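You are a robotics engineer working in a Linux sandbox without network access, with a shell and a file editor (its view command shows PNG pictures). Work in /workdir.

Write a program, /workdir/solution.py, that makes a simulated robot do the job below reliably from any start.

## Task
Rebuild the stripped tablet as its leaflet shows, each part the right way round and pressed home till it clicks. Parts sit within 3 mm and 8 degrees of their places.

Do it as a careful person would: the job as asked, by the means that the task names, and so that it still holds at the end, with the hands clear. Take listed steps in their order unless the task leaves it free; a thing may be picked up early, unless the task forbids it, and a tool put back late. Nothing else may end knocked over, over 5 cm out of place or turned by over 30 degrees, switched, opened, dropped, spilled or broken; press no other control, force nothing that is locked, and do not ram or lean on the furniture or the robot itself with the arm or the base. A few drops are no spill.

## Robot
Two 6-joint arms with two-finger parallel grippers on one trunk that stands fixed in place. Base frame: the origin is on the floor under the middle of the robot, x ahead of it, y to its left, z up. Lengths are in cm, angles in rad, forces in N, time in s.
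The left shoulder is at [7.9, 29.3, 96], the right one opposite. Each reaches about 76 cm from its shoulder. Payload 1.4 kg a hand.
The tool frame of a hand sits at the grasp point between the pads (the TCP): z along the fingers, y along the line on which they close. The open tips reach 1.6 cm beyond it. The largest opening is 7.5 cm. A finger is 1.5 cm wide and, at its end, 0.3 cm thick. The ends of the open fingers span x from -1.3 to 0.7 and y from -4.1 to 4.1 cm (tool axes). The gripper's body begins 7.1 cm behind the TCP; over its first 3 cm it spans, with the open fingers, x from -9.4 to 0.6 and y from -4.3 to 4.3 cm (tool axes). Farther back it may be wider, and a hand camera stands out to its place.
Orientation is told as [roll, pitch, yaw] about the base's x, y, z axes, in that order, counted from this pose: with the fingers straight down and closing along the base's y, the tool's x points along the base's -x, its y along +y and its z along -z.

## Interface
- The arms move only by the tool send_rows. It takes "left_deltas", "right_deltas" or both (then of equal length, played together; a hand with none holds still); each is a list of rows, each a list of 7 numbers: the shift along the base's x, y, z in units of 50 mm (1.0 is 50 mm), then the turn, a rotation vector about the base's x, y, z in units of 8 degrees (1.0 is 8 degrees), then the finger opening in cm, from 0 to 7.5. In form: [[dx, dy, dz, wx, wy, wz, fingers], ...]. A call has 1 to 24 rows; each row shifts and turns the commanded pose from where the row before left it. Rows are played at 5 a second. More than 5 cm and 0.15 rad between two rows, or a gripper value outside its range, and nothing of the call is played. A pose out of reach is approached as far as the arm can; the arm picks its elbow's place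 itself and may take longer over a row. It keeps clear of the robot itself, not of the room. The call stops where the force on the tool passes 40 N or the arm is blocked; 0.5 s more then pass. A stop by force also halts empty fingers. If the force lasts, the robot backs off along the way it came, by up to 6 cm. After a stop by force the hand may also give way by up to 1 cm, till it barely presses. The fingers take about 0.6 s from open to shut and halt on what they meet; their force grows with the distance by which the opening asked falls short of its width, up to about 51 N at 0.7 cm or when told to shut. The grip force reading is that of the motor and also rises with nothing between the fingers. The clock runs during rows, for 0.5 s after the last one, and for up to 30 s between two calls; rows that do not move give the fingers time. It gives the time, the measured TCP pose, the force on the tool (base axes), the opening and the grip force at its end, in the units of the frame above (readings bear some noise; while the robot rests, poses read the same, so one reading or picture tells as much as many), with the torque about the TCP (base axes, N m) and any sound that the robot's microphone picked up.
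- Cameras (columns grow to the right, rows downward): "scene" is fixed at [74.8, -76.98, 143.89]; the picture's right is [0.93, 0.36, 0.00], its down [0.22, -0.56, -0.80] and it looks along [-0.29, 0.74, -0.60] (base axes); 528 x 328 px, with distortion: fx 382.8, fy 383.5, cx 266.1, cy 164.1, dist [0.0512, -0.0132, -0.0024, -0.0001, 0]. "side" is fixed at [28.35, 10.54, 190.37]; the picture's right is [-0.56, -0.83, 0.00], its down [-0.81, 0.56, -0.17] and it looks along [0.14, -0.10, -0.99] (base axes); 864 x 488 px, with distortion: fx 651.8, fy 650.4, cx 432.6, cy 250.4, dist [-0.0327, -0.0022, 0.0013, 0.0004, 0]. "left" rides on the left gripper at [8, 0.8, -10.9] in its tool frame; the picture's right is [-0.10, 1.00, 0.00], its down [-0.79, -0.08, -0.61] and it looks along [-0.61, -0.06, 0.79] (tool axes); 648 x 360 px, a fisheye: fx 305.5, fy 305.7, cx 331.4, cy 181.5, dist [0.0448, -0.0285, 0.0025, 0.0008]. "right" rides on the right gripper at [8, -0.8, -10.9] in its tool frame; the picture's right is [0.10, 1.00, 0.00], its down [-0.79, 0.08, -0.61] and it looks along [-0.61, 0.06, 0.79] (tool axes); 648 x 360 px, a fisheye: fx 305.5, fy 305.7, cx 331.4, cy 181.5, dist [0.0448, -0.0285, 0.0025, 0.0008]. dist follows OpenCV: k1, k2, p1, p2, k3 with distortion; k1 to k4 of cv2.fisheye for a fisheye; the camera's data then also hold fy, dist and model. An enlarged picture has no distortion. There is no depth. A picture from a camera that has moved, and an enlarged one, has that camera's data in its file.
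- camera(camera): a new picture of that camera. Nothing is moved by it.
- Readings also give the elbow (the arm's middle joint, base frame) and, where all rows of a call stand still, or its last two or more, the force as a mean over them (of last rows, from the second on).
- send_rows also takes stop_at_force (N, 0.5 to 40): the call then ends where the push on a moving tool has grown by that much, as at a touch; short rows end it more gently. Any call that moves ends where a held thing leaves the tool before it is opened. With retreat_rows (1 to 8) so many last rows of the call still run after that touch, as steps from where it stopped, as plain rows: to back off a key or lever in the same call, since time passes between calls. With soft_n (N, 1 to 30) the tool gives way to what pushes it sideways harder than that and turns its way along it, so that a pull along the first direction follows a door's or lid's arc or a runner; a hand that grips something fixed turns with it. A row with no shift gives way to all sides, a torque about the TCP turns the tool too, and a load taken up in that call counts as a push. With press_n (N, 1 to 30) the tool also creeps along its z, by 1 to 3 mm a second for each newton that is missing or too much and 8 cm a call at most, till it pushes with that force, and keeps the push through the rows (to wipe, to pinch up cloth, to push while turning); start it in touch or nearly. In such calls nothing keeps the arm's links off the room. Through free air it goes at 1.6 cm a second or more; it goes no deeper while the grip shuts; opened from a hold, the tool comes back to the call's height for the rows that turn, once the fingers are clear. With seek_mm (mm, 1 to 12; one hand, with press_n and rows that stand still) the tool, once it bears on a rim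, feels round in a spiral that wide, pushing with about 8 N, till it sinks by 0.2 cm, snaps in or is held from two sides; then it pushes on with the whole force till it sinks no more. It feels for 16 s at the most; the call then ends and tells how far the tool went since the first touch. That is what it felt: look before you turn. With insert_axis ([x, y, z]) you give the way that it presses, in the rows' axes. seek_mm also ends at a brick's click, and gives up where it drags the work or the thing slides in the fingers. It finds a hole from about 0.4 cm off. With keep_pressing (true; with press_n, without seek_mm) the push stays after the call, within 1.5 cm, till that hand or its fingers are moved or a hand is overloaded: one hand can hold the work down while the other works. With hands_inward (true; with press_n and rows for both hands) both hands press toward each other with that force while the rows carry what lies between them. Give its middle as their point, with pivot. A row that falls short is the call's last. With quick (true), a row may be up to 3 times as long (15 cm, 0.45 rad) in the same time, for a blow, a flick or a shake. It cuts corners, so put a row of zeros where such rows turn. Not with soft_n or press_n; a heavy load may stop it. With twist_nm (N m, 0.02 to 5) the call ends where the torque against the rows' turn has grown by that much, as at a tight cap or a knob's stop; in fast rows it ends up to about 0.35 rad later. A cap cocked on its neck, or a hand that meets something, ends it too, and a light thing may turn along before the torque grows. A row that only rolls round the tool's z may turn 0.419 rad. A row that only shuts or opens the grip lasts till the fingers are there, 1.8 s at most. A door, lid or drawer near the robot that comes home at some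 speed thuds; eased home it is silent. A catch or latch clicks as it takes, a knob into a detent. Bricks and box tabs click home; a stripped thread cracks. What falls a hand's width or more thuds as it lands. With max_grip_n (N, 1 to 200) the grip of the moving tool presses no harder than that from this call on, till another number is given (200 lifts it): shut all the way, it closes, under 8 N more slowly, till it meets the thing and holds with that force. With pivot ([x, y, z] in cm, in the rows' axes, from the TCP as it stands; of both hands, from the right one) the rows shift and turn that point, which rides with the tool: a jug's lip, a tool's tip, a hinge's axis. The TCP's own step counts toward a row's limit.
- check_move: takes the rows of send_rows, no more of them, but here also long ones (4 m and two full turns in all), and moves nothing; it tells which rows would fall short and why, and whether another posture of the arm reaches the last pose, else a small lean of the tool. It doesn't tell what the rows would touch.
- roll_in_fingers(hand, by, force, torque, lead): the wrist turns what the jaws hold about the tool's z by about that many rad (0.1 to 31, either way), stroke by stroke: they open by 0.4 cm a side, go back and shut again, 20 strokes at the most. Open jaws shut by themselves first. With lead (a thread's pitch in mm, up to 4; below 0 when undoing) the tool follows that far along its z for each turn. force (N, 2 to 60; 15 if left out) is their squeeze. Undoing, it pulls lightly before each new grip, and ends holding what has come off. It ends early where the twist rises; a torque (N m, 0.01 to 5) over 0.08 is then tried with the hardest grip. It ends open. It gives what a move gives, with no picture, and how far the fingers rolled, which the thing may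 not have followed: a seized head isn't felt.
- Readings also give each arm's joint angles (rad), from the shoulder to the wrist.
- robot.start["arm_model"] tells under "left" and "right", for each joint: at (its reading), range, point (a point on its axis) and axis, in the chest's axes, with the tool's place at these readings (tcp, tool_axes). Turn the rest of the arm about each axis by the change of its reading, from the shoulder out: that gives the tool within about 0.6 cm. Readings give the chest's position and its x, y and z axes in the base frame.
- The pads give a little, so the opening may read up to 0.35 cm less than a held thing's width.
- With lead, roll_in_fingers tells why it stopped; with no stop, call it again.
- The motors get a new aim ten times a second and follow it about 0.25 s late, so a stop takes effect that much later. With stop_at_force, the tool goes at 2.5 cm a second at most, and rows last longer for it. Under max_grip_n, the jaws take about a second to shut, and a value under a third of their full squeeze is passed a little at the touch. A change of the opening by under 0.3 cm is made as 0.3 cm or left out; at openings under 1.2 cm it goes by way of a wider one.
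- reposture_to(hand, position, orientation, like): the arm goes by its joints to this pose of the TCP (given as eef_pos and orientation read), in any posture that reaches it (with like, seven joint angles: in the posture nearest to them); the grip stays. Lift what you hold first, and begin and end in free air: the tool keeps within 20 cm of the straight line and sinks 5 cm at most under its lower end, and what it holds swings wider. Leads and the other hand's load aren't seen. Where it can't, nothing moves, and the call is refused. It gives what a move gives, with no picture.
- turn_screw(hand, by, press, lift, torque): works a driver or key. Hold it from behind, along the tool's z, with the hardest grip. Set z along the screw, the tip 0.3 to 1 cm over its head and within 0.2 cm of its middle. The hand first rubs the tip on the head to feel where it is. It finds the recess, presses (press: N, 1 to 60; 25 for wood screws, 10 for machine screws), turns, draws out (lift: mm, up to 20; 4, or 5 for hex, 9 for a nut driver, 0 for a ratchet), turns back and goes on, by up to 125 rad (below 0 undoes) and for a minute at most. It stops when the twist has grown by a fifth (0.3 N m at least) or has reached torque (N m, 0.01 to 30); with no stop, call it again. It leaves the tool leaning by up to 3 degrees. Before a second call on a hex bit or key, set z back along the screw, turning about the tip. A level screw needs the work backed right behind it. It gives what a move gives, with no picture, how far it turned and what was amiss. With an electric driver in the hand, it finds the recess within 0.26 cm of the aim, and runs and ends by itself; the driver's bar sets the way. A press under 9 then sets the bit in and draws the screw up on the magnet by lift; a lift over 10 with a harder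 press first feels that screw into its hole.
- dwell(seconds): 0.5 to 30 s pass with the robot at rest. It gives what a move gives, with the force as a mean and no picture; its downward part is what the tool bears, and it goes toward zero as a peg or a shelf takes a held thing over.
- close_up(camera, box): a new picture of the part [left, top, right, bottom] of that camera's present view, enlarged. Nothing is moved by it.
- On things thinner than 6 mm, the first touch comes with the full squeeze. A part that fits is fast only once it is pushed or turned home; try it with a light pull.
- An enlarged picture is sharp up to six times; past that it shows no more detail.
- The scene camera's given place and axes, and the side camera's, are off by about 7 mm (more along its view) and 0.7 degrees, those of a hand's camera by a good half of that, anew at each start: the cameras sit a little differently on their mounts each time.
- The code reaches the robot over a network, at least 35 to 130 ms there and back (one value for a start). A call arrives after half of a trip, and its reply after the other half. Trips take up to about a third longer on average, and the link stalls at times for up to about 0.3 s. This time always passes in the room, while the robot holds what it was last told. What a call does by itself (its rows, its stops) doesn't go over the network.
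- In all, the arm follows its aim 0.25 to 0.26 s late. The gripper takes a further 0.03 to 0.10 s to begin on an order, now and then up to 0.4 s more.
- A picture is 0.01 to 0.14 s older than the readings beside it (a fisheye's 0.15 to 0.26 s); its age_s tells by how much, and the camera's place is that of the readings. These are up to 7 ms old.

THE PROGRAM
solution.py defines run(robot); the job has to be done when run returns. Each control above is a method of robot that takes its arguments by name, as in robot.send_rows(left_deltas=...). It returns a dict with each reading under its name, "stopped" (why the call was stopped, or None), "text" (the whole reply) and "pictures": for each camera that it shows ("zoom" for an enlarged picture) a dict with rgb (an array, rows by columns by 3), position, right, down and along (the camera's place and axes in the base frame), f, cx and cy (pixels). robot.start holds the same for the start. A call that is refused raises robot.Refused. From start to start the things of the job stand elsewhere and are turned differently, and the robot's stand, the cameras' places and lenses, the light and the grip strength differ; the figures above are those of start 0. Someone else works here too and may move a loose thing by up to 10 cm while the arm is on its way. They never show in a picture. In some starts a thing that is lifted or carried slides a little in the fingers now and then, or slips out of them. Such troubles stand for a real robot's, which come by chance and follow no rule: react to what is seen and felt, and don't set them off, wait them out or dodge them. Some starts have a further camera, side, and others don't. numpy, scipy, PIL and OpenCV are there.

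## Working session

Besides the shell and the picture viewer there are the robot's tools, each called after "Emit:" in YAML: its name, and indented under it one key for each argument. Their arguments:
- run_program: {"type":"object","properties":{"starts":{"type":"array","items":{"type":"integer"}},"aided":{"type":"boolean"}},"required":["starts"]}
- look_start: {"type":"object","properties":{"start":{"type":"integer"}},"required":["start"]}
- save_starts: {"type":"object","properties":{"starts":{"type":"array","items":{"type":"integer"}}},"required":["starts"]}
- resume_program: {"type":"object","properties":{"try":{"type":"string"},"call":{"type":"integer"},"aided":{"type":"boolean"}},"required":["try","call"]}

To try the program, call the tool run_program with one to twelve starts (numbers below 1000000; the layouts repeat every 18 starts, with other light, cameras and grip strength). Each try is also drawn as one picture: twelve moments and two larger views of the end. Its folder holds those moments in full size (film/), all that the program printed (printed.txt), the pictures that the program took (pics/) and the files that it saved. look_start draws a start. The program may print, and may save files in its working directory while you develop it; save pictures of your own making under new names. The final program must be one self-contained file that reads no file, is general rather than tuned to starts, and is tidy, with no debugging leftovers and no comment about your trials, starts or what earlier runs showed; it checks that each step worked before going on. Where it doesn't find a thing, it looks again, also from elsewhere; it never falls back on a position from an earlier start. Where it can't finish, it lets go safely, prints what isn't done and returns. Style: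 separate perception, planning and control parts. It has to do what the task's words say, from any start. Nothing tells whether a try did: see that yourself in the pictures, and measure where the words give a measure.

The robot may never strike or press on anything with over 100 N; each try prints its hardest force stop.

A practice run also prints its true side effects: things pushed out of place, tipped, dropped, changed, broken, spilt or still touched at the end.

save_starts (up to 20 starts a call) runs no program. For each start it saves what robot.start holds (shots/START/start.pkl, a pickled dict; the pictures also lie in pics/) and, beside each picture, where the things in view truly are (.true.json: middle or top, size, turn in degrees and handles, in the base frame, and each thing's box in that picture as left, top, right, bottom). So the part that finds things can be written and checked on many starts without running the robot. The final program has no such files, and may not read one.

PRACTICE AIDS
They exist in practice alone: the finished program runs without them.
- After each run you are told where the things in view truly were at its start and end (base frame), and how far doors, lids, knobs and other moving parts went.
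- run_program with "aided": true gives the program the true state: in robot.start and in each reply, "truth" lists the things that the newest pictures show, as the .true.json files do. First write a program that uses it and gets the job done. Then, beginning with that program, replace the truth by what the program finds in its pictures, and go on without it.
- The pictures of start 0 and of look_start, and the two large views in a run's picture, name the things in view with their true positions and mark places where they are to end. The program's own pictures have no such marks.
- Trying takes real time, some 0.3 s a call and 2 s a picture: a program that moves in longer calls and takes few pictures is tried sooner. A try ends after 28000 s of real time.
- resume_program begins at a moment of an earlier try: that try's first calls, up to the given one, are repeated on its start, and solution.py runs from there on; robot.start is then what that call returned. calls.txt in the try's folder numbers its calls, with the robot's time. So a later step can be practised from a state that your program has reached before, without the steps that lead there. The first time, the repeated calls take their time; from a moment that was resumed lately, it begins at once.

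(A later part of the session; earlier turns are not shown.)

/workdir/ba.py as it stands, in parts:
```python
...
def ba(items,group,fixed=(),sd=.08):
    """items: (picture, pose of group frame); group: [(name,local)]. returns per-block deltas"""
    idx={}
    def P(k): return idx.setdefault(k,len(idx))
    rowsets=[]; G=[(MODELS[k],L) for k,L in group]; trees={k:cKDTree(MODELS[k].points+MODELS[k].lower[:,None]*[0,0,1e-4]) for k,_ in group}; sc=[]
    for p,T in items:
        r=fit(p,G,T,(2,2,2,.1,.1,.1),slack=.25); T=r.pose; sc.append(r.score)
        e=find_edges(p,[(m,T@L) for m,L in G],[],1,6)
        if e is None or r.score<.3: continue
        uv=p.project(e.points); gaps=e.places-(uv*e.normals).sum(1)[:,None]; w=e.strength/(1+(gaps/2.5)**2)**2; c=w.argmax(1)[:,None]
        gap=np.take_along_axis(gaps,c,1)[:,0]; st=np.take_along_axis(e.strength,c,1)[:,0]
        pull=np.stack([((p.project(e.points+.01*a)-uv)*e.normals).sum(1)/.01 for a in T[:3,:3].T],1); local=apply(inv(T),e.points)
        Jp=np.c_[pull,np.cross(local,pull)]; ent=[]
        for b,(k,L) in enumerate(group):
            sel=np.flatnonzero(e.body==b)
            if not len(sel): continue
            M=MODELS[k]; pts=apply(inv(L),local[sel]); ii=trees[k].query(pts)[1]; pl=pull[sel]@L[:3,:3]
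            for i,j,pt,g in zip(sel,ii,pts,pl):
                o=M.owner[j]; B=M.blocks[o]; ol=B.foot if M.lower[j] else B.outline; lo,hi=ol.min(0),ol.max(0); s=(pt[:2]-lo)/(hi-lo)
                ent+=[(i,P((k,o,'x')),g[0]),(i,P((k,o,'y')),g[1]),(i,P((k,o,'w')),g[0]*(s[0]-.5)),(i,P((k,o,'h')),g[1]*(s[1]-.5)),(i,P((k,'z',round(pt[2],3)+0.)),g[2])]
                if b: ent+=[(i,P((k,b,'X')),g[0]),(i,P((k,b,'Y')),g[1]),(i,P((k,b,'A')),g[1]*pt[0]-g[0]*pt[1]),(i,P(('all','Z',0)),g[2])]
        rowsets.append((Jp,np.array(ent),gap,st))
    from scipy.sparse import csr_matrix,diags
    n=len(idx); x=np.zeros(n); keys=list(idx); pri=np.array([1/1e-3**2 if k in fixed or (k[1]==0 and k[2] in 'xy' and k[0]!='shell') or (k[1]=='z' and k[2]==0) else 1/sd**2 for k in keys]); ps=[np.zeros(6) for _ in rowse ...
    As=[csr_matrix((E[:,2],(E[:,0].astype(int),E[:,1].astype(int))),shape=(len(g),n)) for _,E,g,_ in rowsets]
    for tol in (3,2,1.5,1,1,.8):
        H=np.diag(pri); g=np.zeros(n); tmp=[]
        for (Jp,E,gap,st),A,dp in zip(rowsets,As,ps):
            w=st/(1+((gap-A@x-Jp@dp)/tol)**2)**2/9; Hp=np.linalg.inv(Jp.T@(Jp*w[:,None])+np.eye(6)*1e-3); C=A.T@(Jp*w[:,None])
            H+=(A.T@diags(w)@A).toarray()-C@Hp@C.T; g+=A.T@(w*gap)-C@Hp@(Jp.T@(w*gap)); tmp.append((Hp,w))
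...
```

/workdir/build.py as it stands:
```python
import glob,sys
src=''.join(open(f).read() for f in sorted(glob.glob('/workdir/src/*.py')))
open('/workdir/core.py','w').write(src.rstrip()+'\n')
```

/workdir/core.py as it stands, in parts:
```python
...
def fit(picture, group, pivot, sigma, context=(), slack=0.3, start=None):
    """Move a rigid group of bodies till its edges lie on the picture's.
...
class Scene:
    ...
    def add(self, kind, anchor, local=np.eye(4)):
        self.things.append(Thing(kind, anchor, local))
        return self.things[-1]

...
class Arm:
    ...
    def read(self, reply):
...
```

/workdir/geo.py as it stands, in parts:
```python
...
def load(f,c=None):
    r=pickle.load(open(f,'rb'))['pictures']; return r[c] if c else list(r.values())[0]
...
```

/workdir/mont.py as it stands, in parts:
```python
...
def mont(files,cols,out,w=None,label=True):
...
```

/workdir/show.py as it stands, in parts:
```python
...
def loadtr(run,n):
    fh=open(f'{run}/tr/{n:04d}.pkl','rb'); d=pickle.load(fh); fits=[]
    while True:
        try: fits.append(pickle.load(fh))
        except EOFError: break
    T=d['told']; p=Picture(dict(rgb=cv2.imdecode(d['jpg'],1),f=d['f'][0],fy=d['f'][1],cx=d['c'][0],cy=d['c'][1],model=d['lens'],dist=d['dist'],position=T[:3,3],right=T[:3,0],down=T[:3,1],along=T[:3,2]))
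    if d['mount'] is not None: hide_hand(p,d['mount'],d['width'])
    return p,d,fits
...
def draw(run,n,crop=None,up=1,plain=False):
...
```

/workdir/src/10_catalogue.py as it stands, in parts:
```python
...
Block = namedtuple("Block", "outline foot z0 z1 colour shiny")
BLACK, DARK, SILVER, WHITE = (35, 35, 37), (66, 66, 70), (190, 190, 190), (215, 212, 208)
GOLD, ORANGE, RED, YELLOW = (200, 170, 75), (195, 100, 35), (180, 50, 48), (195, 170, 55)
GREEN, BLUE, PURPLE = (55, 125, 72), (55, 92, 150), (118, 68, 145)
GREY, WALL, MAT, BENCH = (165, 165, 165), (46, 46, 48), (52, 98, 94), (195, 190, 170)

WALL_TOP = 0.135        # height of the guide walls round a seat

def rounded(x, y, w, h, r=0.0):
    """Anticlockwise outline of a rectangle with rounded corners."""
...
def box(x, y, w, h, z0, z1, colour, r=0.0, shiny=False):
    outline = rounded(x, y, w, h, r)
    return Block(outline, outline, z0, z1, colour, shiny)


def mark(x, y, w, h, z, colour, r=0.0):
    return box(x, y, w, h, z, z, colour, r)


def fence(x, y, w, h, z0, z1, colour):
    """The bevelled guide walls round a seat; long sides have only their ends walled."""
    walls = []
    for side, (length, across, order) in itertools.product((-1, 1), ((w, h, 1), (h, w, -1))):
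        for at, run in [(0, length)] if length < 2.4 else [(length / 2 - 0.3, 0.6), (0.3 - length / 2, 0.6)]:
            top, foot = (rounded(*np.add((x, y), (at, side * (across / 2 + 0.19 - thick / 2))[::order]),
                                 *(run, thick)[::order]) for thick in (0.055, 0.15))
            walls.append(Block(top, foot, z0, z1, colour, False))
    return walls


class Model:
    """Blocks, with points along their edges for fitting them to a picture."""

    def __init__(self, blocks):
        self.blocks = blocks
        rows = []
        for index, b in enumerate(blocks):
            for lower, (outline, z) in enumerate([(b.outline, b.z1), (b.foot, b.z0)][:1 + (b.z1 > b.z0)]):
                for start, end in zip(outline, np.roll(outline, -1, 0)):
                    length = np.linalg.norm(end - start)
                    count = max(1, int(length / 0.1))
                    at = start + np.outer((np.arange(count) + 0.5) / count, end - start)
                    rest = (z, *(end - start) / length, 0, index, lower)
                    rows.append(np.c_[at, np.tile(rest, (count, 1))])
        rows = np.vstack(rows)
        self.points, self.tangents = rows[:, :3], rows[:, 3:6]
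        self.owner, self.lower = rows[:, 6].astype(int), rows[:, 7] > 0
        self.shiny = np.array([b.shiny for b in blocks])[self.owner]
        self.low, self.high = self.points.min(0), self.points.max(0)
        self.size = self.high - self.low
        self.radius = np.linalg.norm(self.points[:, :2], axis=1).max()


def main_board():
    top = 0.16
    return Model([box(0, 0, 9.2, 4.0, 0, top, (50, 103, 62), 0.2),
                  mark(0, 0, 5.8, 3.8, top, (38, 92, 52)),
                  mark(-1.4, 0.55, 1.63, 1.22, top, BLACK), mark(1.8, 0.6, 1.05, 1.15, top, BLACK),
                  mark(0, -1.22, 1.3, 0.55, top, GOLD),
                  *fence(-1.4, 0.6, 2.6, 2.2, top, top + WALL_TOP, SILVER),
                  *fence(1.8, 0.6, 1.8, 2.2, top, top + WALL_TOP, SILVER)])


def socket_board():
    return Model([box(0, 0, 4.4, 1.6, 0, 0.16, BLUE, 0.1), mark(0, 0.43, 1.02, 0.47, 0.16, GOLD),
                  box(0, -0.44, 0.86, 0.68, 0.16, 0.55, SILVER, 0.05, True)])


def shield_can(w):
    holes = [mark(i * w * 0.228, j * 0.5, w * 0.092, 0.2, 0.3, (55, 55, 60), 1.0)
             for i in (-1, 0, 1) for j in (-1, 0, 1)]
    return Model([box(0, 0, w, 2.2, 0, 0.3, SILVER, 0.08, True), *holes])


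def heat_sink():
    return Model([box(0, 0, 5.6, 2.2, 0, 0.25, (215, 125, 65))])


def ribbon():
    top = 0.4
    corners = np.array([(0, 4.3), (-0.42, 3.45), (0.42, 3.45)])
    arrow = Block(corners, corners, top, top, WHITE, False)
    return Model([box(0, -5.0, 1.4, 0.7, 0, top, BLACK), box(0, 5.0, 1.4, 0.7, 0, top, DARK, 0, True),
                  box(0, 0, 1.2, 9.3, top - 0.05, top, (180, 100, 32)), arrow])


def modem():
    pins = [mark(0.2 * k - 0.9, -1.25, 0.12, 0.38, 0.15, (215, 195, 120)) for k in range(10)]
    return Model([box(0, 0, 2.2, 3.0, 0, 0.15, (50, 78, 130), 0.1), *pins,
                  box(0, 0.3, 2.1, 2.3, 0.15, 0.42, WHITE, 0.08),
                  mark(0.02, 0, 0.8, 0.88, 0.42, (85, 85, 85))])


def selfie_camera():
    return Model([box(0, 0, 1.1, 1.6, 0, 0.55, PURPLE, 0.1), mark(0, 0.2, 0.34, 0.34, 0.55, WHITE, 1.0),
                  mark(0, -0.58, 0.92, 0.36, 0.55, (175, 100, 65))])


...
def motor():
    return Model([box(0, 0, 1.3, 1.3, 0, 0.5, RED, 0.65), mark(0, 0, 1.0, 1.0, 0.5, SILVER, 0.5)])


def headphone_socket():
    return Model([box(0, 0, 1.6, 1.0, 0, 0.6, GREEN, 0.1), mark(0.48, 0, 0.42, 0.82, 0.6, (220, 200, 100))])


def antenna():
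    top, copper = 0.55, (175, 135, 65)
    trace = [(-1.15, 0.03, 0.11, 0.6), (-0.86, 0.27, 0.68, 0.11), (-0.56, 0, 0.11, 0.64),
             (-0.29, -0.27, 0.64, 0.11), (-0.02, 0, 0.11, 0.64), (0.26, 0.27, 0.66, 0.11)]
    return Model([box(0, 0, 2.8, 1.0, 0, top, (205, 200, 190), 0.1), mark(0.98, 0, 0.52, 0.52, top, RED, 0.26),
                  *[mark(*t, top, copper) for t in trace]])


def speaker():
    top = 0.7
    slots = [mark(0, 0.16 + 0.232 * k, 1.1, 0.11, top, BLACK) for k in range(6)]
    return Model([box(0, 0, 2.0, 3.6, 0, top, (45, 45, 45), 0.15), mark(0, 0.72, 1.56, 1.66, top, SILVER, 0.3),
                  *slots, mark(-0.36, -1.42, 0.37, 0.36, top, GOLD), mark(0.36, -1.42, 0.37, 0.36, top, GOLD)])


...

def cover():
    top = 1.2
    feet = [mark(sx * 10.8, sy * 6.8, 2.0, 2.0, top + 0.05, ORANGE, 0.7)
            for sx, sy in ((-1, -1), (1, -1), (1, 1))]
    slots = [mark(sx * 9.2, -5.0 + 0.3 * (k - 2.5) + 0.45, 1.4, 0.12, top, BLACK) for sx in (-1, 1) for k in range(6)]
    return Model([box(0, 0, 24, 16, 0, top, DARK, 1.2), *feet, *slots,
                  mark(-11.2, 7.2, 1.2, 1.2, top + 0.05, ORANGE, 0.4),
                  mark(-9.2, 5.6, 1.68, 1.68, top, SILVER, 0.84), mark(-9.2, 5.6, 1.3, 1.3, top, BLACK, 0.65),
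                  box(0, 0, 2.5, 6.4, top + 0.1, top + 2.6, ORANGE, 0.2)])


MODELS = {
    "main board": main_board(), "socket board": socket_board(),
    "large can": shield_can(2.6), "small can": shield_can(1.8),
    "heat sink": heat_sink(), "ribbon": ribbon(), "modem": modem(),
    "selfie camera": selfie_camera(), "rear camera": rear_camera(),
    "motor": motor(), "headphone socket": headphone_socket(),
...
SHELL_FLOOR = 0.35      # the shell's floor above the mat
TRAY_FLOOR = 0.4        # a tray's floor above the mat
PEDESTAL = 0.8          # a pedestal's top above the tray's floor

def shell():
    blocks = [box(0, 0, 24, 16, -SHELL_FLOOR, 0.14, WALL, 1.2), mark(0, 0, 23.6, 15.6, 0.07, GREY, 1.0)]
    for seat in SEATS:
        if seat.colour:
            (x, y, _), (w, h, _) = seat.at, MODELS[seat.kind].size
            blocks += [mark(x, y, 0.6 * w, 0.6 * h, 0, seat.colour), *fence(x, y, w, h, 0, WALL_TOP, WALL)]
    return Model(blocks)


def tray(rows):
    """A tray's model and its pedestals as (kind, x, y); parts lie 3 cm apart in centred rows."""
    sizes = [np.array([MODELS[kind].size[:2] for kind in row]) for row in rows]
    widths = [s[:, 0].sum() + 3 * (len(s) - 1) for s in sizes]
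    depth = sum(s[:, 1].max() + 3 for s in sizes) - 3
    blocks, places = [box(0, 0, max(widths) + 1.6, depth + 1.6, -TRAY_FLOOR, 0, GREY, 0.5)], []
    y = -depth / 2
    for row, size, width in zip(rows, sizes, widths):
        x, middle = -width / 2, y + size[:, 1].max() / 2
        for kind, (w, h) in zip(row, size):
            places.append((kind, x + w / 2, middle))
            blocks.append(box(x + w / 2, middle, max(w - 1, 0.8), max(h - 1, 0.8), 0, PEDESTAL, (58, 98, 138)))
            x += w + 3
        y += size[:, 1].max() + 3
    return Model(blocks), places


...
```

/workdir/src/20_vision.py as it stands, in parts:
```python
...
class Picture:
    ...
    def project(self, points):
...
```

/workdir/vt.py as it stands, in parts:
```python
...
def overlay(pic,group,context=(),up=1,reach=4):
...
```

View /workdir/v/a.png

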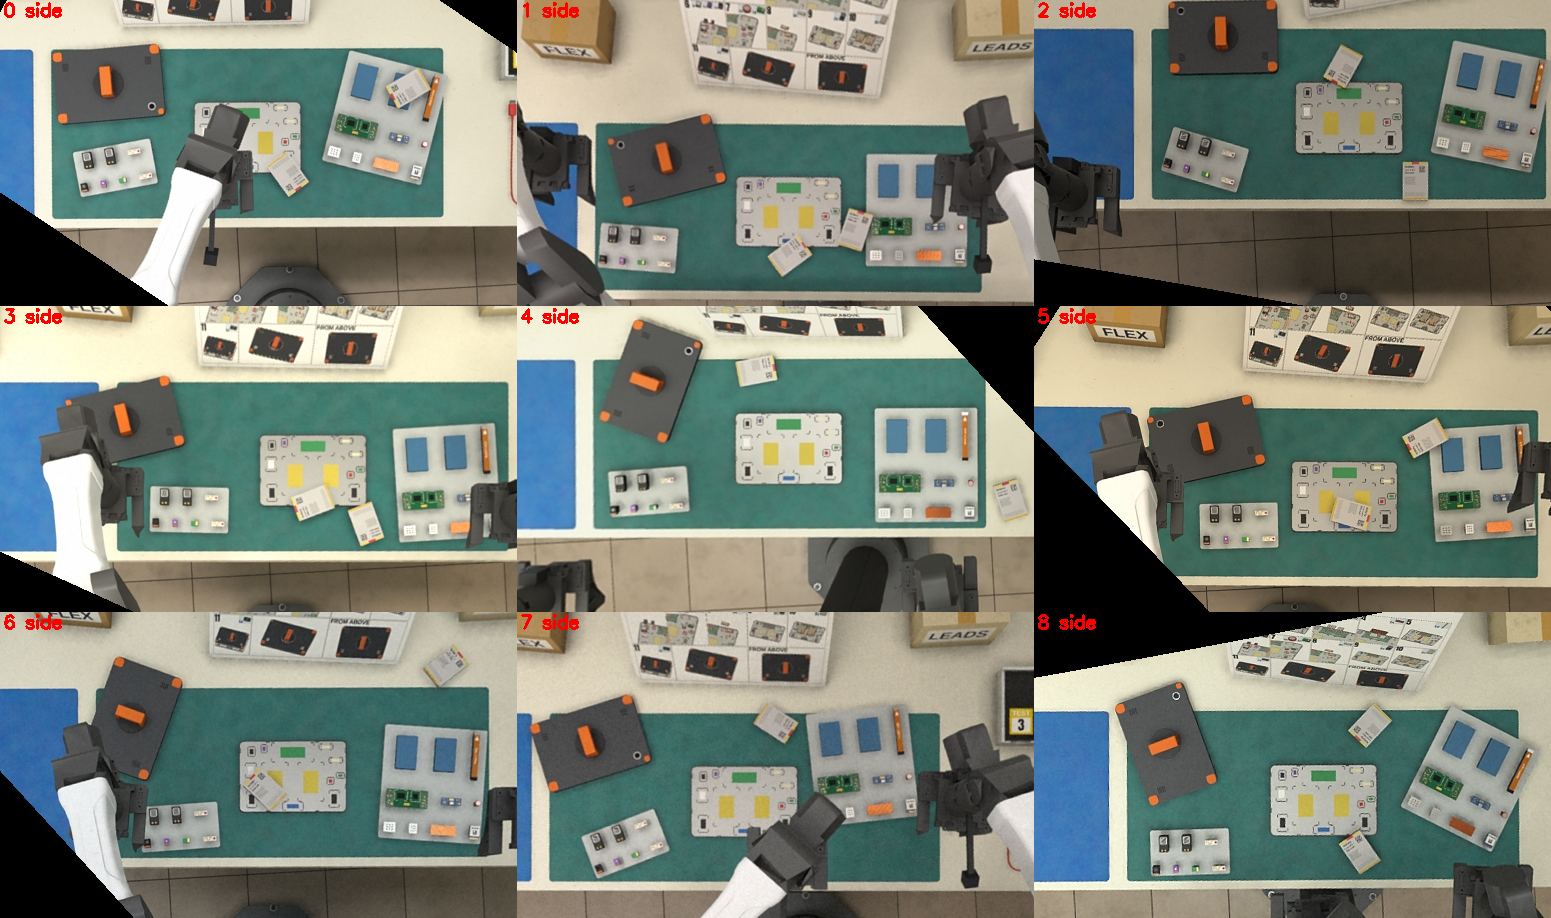

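View /workdir/v/b.png

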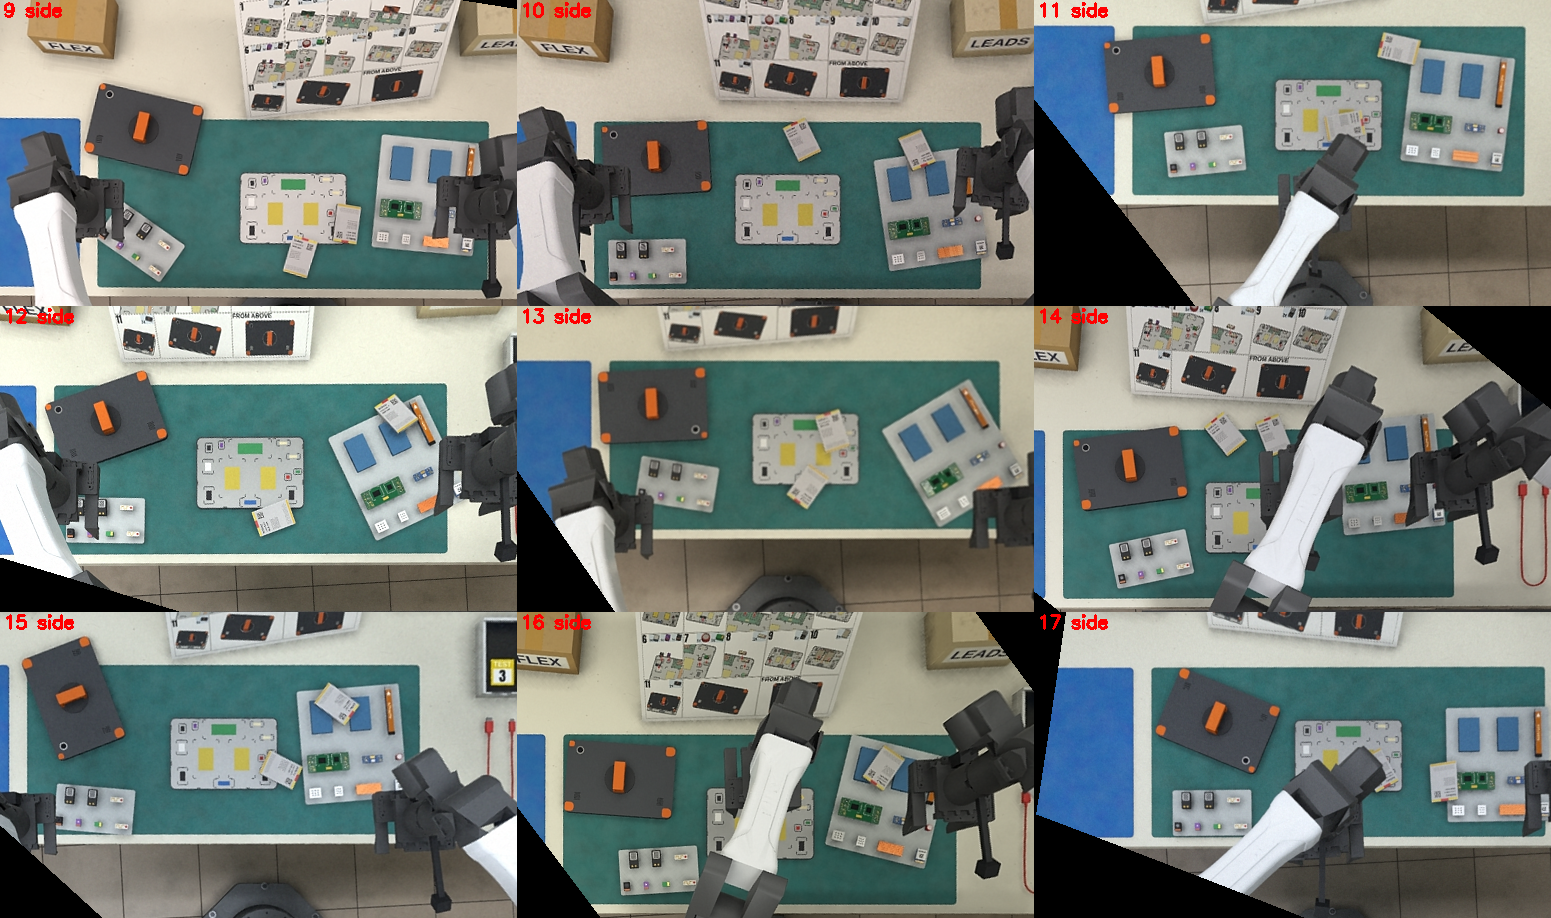

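```bash
cd /workdir && cat > t10.py <<'E'
from show import *
run='runs/017_start10'; mb=[];cv=[]
for n in range(1,147):
    if 102<=n<=115: continue
    p,d,f=loadtr(run,n); g=f[0][1]
    if g[0][0]=='large tray':
        T=[T for k,T in g if k=='main board'][0]; uv=p.project(T[:3,3]); 
        if 150<uv[0]<500 and 100<uv[1]<430: mb.append((n,uv))
    if g[0][0]=='cover': cv.append(n)
print([n for n,_ in mb],cv)
ims=[]
for n,uv in mb[::max(1,len(mb)//4)][:4]:
    u,v=uv.astype(int); ims.append(draw(run,n,(max(u-190,0),max(v-110,0),max(u-190,0)+380,max(v-110,0)+220),2,True))
mont(ims,2,'v/a.png',None)
mont([draw(run,n) for n in cv[1::4][:6]],3,'v/b.png',520)
E
python t10.py; python - <<'E'
import pickle,glob
print([f.split('/')[-2] for f in glob.glob('/workdir/shots/*/start.pkl') if 'side' not in pickle.load(open(f,'rb'))['pictures']])
E
```

```text
[51, 52, 53, 54, 55, 56] [123, 124, 125, 126, 127, 128, 129, 130, 131, 132, 133, 134, 135, 136, 137, 138, 139, 140, 141, 142, 143, 144, 145, 146]
[]
```

View /workdir/v/a.png

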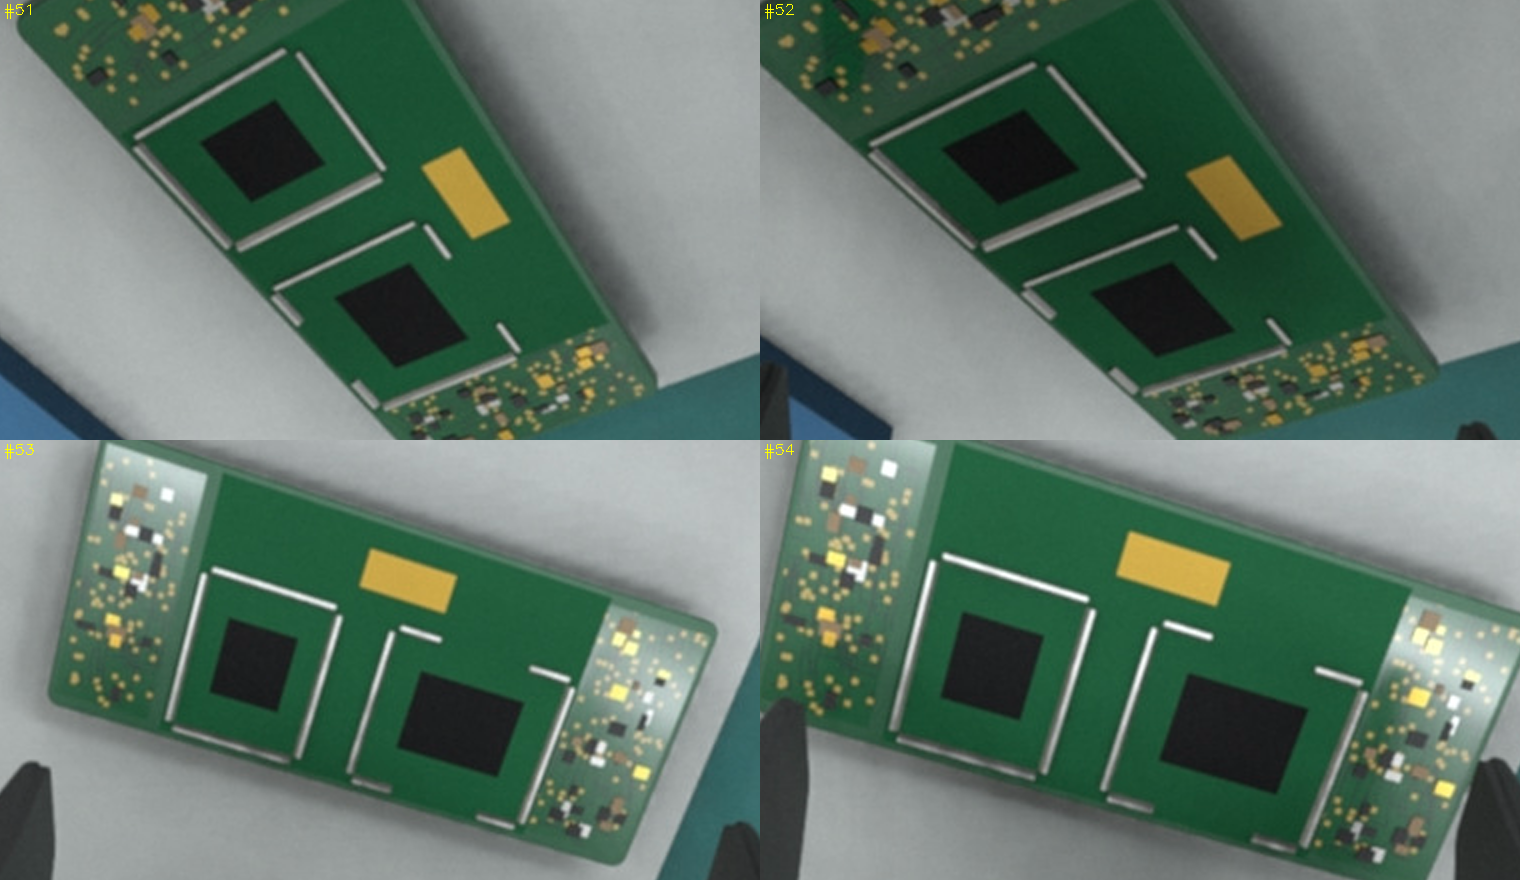

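View /workdir/v/b.png

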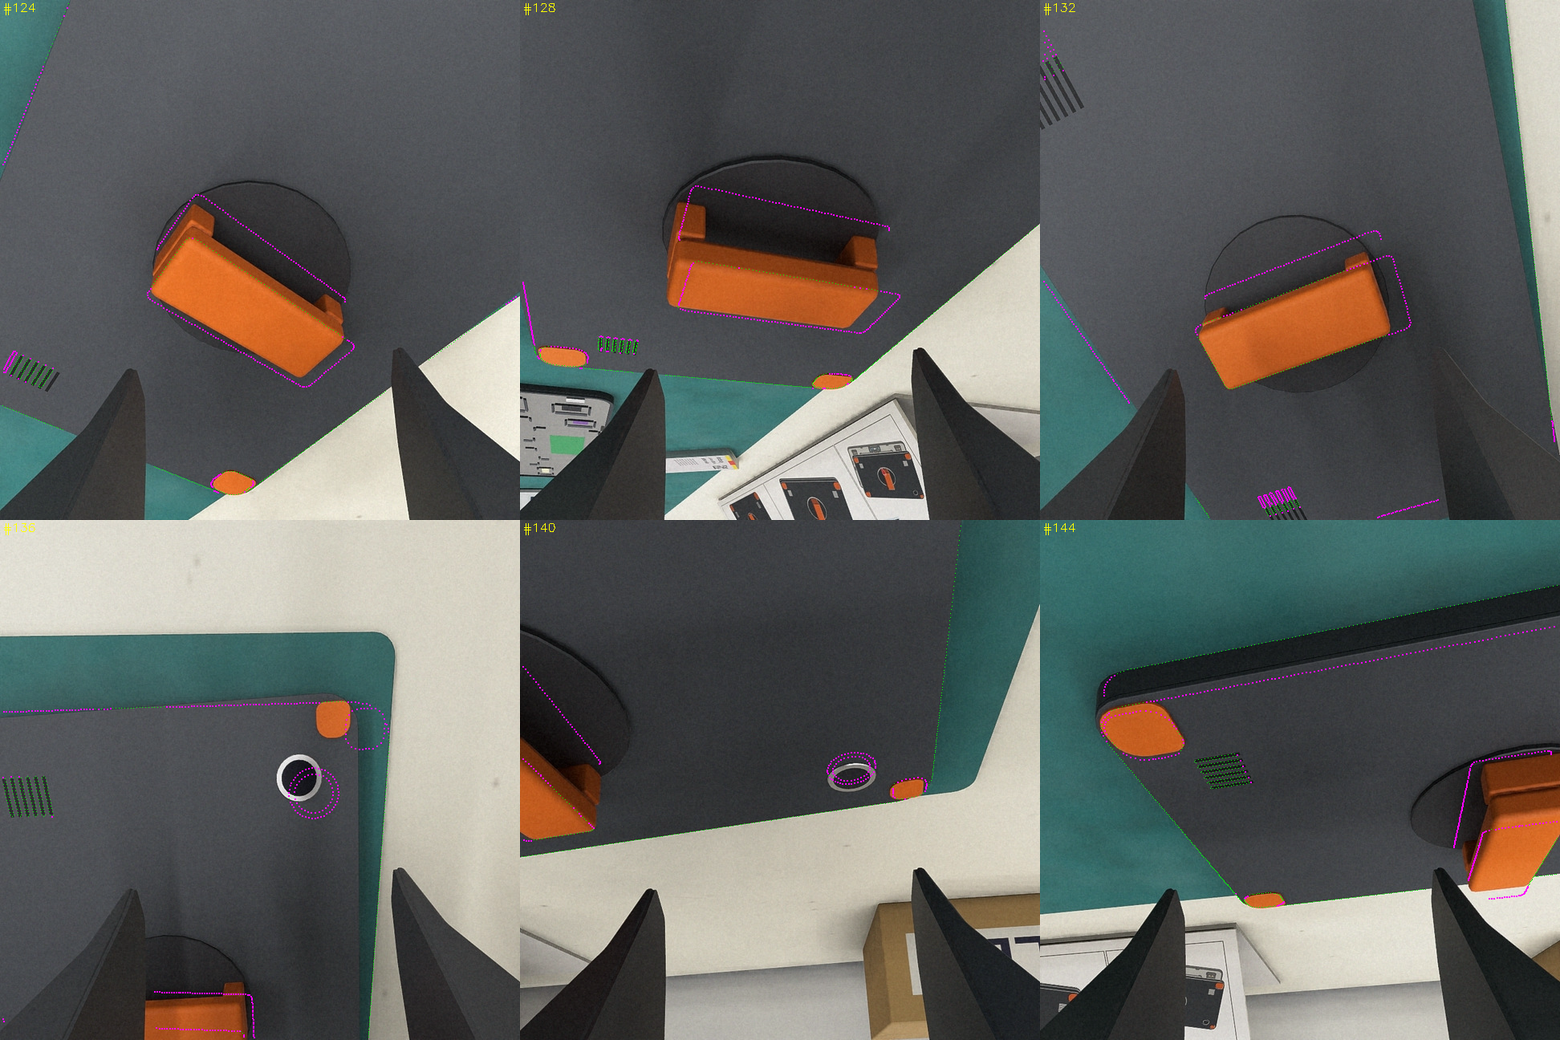

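```bash
cd /workdir && python - <<'E'
import re
s=open('src/10_catalogue.py').read()
def sub(name,body):
    global s
    s,n=re.subn(r'def %s\(.*?\n\n\n'%name,lambda m:body.strip('\n')+'\n\n\n',s,count=1,flags=re.S); assert n,name
s=s.replace('''def fence(x, y, w, h, z0, z1, colour):''','''def fence(x, y, w, h, z0, z1, colour):''')
s=s.replace("for thick in (0.055, 0.15))","for thick in (0.055, 0.055 + 0.7 * (z1 - z0)))")
sub('main_board','''
def main_board():
    top = 0.24
    return Model([box(0, 0, 9.2, 4.0, 0, 0.19, (50, 103, 62), 0.2),
                  mark(0, 0, 5.8, 3.8, top, (38, 92, 52)),
                  mark(-1.4, 0.55, 1.63, 1.22, top, BLACK), mark(1.8, 0.58, 1.05, 1.15, top, BLACK),
                  mark(0, -1.24, 1.3, 0.55, top, GOLD),
                  *fence(-1.4, 0.6, 2.6, 2.2, top, 0.32, SILVER), *fence(1.8, 0.6, 1.8, 2.2, top, 0.32, SILVER)])
''')
sub('socket_board','''
def socket_board():
    return Model([box(0, 0, 4.4, 1.6, 0, 0.19, BLUE, 0.1), mark(0, 0.43, 1.02, 0.47, 0.22, GOLD),
                  box(0, -0.43, 0.85, 0.66, 0.19, 0.5, SILVER, 0.05, True)])
''')
sub('shield_can','''
def shield_can(w):
    holes = [mark(i * w * 0.228, j * 0.5, w * 0.092, 0.2, 0.28, (55, 55, 60), 1.0)
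             for i in (-1, 0, 1) for j in (-1, 0, 1)]
    return Model([box(0, 0, w, 2.2, 0, 0.26, SILVER, 0.08, True), *holes])
''')
s=s.replace("box(0, 0, 5.6, 2.2, 0, 0.25,","box(0, 0, 5.6, 2.2, 0, 0.27,")
s=s.replace("    top = 0.4\n    corners","    top = 0.34\n    corners")
s=s.replace("-1.25, 0.12, 0.38, 0.15,","-1.27, 0.12, 0.38, 0.16,").replace("0.15, 0.42, WHITE","0.15, 0.4, WHITE").replace("mark(0.02, 0, 0.8, 0.88, 0.42,","mark(0.02, 0.02, 0.8, 0.88, 0.41,")
s=s.replace("1.1, 1.6, 0, 0.55, PURPLE, 0.1), mark(0, 0.2, 0.34, 0.34, 0.55,","1.1, 1.6, 0, 0.52, PURPLE, 0.1), mark(0, 0.2, 0.34, 0.34, 0.54,").replace("0.92, 0.36, 0.55,","0.92, 0.36, 0.54,")
s=s.replace("1.3, 1.3, 0, 0.5, RED, 0.65), mark(0, 0, 1.0, 1.0, 0.5,","1.3, 1.3, 0, 0.46, RED, 0.65), mark(0, 0, 1.0, 1.0, 0.47,")
s=s.replace("1.6, 1.0, 0, 0.6, GREEN, 0.1), mark(0.48, 0, 0.42, 0.82, 0.6,","1.6, 1.0, 0, 0.57, GREEN, 0.1), mark(0.48, 0, 0.42, 0.82, 0.59,")
s=s.replace("top, copper = 0.55,","top, copper = 0.54,")
s=s.replace("    top = 0.7\n    slots = [mark(0, 0.16 +","    top = 0.73\n    slots = [mark(0, 0.19 +").replace("box(0, 0, 2.0, 3.6, 0, top,","box(0, 0, 2.0, 3.6, 0, 0.7,").replace("mark(0, 0.72, 1.56, 1.66,","mark(0, 0.75, 1.55, 1.65,").replace("-1.42, 0.37","-1.39, 0.37")
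s=s.replace("    top = 0.7\n    return Model([box(0, 0, 5.6, 8.4","    top = 0.64\n    return Model([box(0, 0, 5.6, 8.4")
sub('cover','''
def cover():
    top = 1.14
    feet = [mark(sx * 10.8, sy * 6.8, 2.0, 2.0, 1.25, ORANGE, 0.7) for sx, sy in ((-1, -1), (1, -1), (1, 1))]
    posts = [box(0, sy * 2.6, 1.9, 0.9, 1.3, 2.5, ORANGE, 0.1) for sy in (-1, 1)]
    return Model([box(0, 0, 24, 16, 0, top, DARK, 1.2), *feet, mark(-11.2, 7.2, 1.2, 1.2, 1.25, ORANGE, 0.4),
                  mark(-9.2, 5.6, 1.68, 1.68, 1.26, SILVER, 0.84), mark(-9.2, 5.6, 1.3, 1.3, 1.27, BLACK, 0.65),
                  box(0, 0, 6.8, 6.8, top, 1.3, (45, 45, 48), 3.4, True), *posts,
                  box(0, 0, 2.3, 6.2, 2.5, 3.5, ORANGE, 0.2)])
''')
s=s.replace("TRAY_FLOOR = 0.4 ","TRAY_FLOOR = 0.45").replace("PEDESTAL = 0.8 ","PEDESTAL = 0.72").replace("-TRAY_FLOOR, 0, GREY","-0.33, 0, GREY").replace("max(w - 1, 0.8), max(h - 1, 0.8), 0, PEDESTAL,","max(w - 1, 0.85), max(h - 1, 0.85), 0, PEDESTAL - 0.05,")
s=s.replace("-SHELL_FLOOR, 0.14, WALL, 1.2), mark(0, 0, 23.6, 15.6, 0.07, GREY, 1.0)","-SHELL_FLOOR, 0.13, WALL, 1.2), mark(0, 0, 23.56, 15.56, 0.02, GREY, 1.0)").replace("WALL_TOP = 0.135","WALL_TOP = 0.125")
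open('src/10_catalogue.py','w').write(s)
b=open('ba.py').read()
b=b.replace("r=fit(p,G,T,(2,2,2,.1,.1,.1),slack=.25);","r=max((fit(p,G,T,(2,2,2,.1,.1,.1),slack=sl) for sl in (.25,1.)),key=lambda r:r.score);").replace("rowsets.append","print('%.2f'%r.score,end=' ') if len(group)==1 else 0; rowsets.append")
open('ba.py','w').write(b)
E
python build.py && python ba.py 'large tray' 'small tray' battery cover | cut -c1-700
```

```text
pictures 48 mean score 0.810
large tray : z0.67-0.007 z-0.33+0.002 [1 -9.30 -10.35 1.60 1.20>+0.07 -0.00 +0.03 +0.00] [2 -4.10 -10.35 0.85 1.20>+0.09 +0.00 +0.05 -0.00] [3 2.60 -10.35 4.60 1.20>-0.02 -0.00 -0.01 -0.00] [4 9.50 -10.35 1.20 2.00>-0.11 -0.00 +0.06 +0.00] [5 -5.84 -3.85 8.20 3.00>-0.02 +0.00 -0.01 +0.00] [6 3.96 -3.85 3.40 0.85>-0.01 -0.10 -0.02 +0.05] [7 9.80 -3.85 0.85 0.85>+0.01 +0.01 +0.04 +0.06] [9 2.10 6.50 4.60 7.40>-0.00 +0.02 -0.01 -0.00] [10 8.60 6.50 0.85 9.70>+0.01 +0.02 +0.12 -0.01]
large can : z0.26-0.007 z0.28+0.009 off(-0.00 -0.00 0.000) [0 0.00 0.00 2.60 2.20>-0.00 +0.00 -0.02 -0.03]
small can : z0.26-0.017 z0.28+0.006 off(-0.00 -0.00 -0.001) [0 0.00 0.00 1.80 2.20>-0.00 +0.00 -0.02 -0.04]
heat sink : z0.27-0.001 off(-0.00 0.00 0.000)
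modem : z0.15-0.003 z0.16+0.005 z0.40-0.022 z0.41+0.007 off(0.00 -0.00 0.001)
main board : z0.19+0.041 z0.24+0.041 z0.32+0.007 off(-0.02 0.01 -0.000) [1 0.00 0.00 5.80 3.80>+0.00 +0.03 -0.00 +0.02] [2 -1.40 0.55 1.63 1.22>+0.02 -0.03 -0.01 -0.01] [3 1.80 0.58 1.05 1.15>+0.01 -0.02 -0.01 -0.01] [4 0.00 -1.24 1.30 0.55>+0.01 -0.02 +0.00 +0.01]
socket board : z0.19+0.018 z0.22+0.007 z0.50-0.003 off(-0.01 0.00 -0.000)
motor : z0.46-0.007 z0.47+0.013 off(0.01 0.01 0.001)
ribbon : z0.34+0.001 z0.29+0.026 off(0.01 0.02 0.000) [2 0.00 0.00 1.20 9.30>-0.00 +0.02 +0.02 +0.04] [3 0.00 3.88 0.84 0.85>+0.00 +0.01 +0.04 +0.03]
Z (np.float64(-0.0031524603548535673), np.float64(0.006064449295512594))
main board walls 5(-0.4,-0.6):-0.01,+0.06 6(-2.4,-0.6):-0.00,+0.06 7(-2.8,0.6):+0.05,+0.00 8(-0.4,1.8):+0.01,-0.03 9(-2.4,1.8):+0.00,-0.03 10(0.0,0.6):-0.06,+0.01 11(1.8,-0.6):-0.00,+0.06 12(0.8,0.6):+0.06,+0.00 13(1.8,1.8):+0.01,-0.03 14(2.8,0.6):-0.05,+0.00 size [0.013 0.029]
pictures 12 mean score 0.896
small tray : z-0.33+0.015 [1 -7.25 -3.30 0.85 0.90>+0.03 -0.01 +0.02 +0.00] [2 -3.00 -3.30 0.85 0.85>-0.04 -0.08 -0.02 +0.04] [3 1.35 -3.30 0.85 0.85>+0.08 +0.06 +0.04 -0.03] [4 6.55 -3.30 1.80 0.85>+0.00 +0.06 +0.00 -0.03] [5 -5.40 2.45 1.00 2.60>+0.14 +0.02 +0.07 -0.01] [6 -0.40 2.45 1.00 2.60>+0.14 +0.02 +0.07 -0.01] [7 5.00 2.45 1.80 0.85>+0.06 +0.07 +0.03 -0.03]
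rear camera : z0.70+0.007 off(-0.01 -0.00 -0.001)
selfie camera : z0.52-0.002 z0.54+0.003 off(-0.01 -0.00 0.000)
headphone socket : z0.57+0.002 z0.59+0.004 off(0.00 -0.00 -0.000)
antenna : z0.54-0.005 off(0.01 -0.01 0.000) off(0.01 -0.01 -0.001)
speaker : z0.70+0.006 z0.73+0.001 off(-0.01 0.00 -0.000) off(-0.00 -0.00 -0.000)
Z (np.float64(0.007456363999925496), np.float64(0.009838635837809747))
0.98 0.96 0.98 0.97 0.99 0.98 0.98 pictures 7 mean score 0.977
battery : z0.64+0.002 [1 0.00 3.94 5.42 0.33>+0.03 +0.00 -0.00 -0.00] [3 0.00 3.95 1.60 0.50>+0.02 +0.01 +0.01 +0.01]
0.78 0.67 0.76 0.52 0.72 0.74 0.71 0.73 0.80 0.50 0.60 0.53 0.33 0.38 0.71 0.66 0.62 0.68 0.93 0.91 0.71 0.66 0.63 0.69 pictures 24 mean score 0.665
cover : z1.14-0.038 z1.25-0.052 z1.30-0.092 z3.50-0.166 z2.50+0.085 z1.26+0.016 z1.27+0.031 [0 0.00 0.00 24.00 16.00>-0.00 -0.00 +0.03 +0.00] [1 -10.80 -6.80 2.00 2.00>+0.03 -0.00 +0.01 -0.01] [4 -11.20 7.20 1.20 1.20>+0.07 -0.02 -0.01 +0.01] [5 -9.20 5.60 1.68 1.68>+0.00 +0.06 +0.01 +0.04] [6 -9.20 5.60 1.30 1.30>+0.00 +0.07 -0.01 -0.01] [7 0.00 0.00 6.80 6.80>+0.01 +0.01 +0.05 +0.01] [8 0.00 -2.60 1.90 0.90>-0.01 -0.02 +0.04 -0.01] [9 0.00 2.60 1.90 0.90>-0.03 -0.02 +0.02 -0.01] [10 0.00 0.00 2.30 6.20>+0.01 -0.00 +0.03 -0.05]
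```

```bash
cd /workdir && python - <<'E'
s=open('src/10_catalogue.py').read()
a=s.index('def fence'); b=s.index('class Model')
s=s[:a]+'''def fence(x, y, w, h, z0, z1, bevel, colour):
    """The bevelled guide walls round a seat; long sides have only their ends walled."""
    walls, outer = [], 0.095 + bevel
    for side, (length, across, order) in itertools.product((-1, 1), ((w, h, 1), (h, w, -1))):
        for at, run in [(0, length)] if length < 2.4 else [(length / 2 - 0.3, 0.6), (0.3 - length / 2, 0.6)]:
            top, foot = (rounded(*np.add((x, y), (at, side * (across / 2 + outer - thick / 2))[::order]),
                                 *(run, thick)[::order]) for thick in (0.055, 0.055 + bevel))
            walls.append(Block(top, foot, z0, z1, colour, False))
    return walls


'''+s[b:]
s=s.replace("*fence(x, y, w, h, 0, WALL_TOP, WALL)","*fence(x, y, w, h, 0, WALL_TOP, 0.095, WALL)")
s=s.replace("""    top = 0.24
    return Model([box(0, 0, 9.2, 4.0, 0, 0.19,""","""    top = 0.28
    return Model([box(0, 0, 9.2, 4.0, 0, 0.23,""").replace("mark(-1.4, 0.55, 1.63, 1.22, top, BLACK), mark(1.8, 0.58,","mark(-1.39, 0.53, 1.63, 1.22, top, BLACK), mark(1.8, 0.57,").replace("mark(0, -1.24, 1.3","mark(0, -1.25, 1.3")
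s=s.replace("*fence(-1.4, 0.6, 2.6, 2.2, top, 0.32, SILVER), *fence(1.8, 0.6, 1.8, 2.2, top, 0.32, SILVER)])","*fence(-1.4, 0.6, 2.6, 2.2, top, 0.33, 0.04, SILVER),\n                  *fence(1.8, 0.6, 1.8, 2.2, top, 0.33, 0.04, SILVER)])")
s=s.replace("4.4, 1.6, 0, 0.19,","4.4, 1.6, 0, 0.21,").replace("0.85, 0.66, 0.19,","0.85, 0.66, 0.21,").replace("w, 2.2, 0, 0.26,","w - 0.02, 2.17, 0, 0.25,").replace("0.2, 0.28, (55","0.2, 0.29, (55").replace("0.15, 0.4, WHITE","0.15, 0.38, WHITE").replace("top - 0.05, top, (180","top - 0.03, top, (180")
s=s.replace("top = 1.14","top = 1.1").replace("2.0, 2.0, 1.25,","2.0, 2.0, 1.2,").replace("mark(-11.2, 7.2, 1.2, 1.2, 1.25","mark(-11.13, 7.18, 1.2, 1.2, 1.2").replace("-9.2, 5.6, 1.68, 1.68, 1.26","-9.2, 5.66, 1.68, 1.68, 1.28").replace("-9.2, 5.6, 1.3, 1.3, 1.27","-9.2, 5.66, 1.3, 1.3, 1.29").replace("top, 1.3, (45","top, 1.22, (45").replace("1.9, 0.9, 1.3, 2.5","1.95, 0.9, 1.22, 2.58").replace("2.3, 6.2, 2.5, 3.5","2.33, 6.15, 2.58, 3.33")
open('src/10_catalogue.py','w').write(s)
E
python build.py && python ba.py 'large tray' cover | cut -c1-500 | grep -v "^large tray"; cat > t10.py <<'E'
from show import *
run='runs/017_start10'; ims=[]
for n in (124,128,132,140,141,144):
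    p,d,f=loadtr(run,n); G=[(MODELS['cover'],np.eye(4))]
    r=max((fit(p,G,f[0][1][0][1],(2,2,2,.1,.1,.1),slack=sl) for sl in (.25,1.)),key=lambda r:r.score)
    ims.append(overlay(p,[(G[0][0],r.pose)]))
mont(ims,3,'v/b.png',520)
E
python t10.py
```

```text
pictures 48 mean score 0.860
large can : z0.25+0.003 z0.29-0.000 off(-0.01 0.00 0.000)
small can : z0.25-0.006 z0.29-0.003 off(0.01 0.00 -0.001)
heat sink : z0.27-0.000 off(0.02 0.01 0.000)
modem : z0.15-0.001 z0.16+0.008 z0.38-0.008 z0.41+0.010 off(0.02 0.00 0.000)
main board : z0.23+0.003 z0.28-0.003 z0.33-0.005 off(-0.01 0.01 -0.001) [1 0.00 0.00 5.80 3.80>-0.00 +0.03 +0.00 +0.01]
socket board : z0.21-0.002 z0.22+0.008 z0.50-0.004 off(-0.01 0.00 -0.000)
motor : z0.46-0.005 z0.47+0.013 off(0.01 0.01 0.001)
ribbon : z0.34+0.004 z0.31+0.002 off(0.01 0.02 0.001) [2 0.00 0.00 1.20 9.30>-0.00 +0.01 +0.01 +0.03] [3 0.00 3.88 0.84 0.85>+0.00 +0.00 +0.03 +0.03]
Z (np.float64(-0.005272723805948524), np.float64(0.006069114073490378))
main board walls  size [0.019 0.036]
0.90 0.82 0.87 0.84 0.83 0.84 0.81 0.82 0.88 0.52 0.56 0.60 0.34 0.36 0.84 0.82 0.84 0.87 0.94 0.91 0.76 0.71 0.65 0.79 pictures 24 mean score 0.755
cover : z1.10-0.047 z1.20-0.049 z1.22-0.011 z3.33-0.075 z2.58-0.061 z1.28-0.061 z1.29-0.044 [1 -10.80 -6.80 2.00 2.00>+0.04 -0.01 +0.01 -0.01] [3 10.80 6.80 2.00 2.00>-0.03 +0.01 +0.00 +0.00] [4 -11.13 7.18 1.20 1.20>+0.00 -0.06 -0.00 +0.01] [5 -9.20 5.66 1.68 1.68>+0.00 +0.03 +0.01 +0.04] [6 -9.20 5.66 1.30 1.30>+0.00 +0.04 -0.01 -0.01] [7 0.00 0.00 6.80 6.80>+0.01 +0.01 +0.05 +0.02] [8 0.00 -2.60 1.95 0.90>-0.05 -0.04 +0.11 -0.04] [9 0.00 2.60 1.95 0.90>-0.07 -0.04 +0.06 -0.02]
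```

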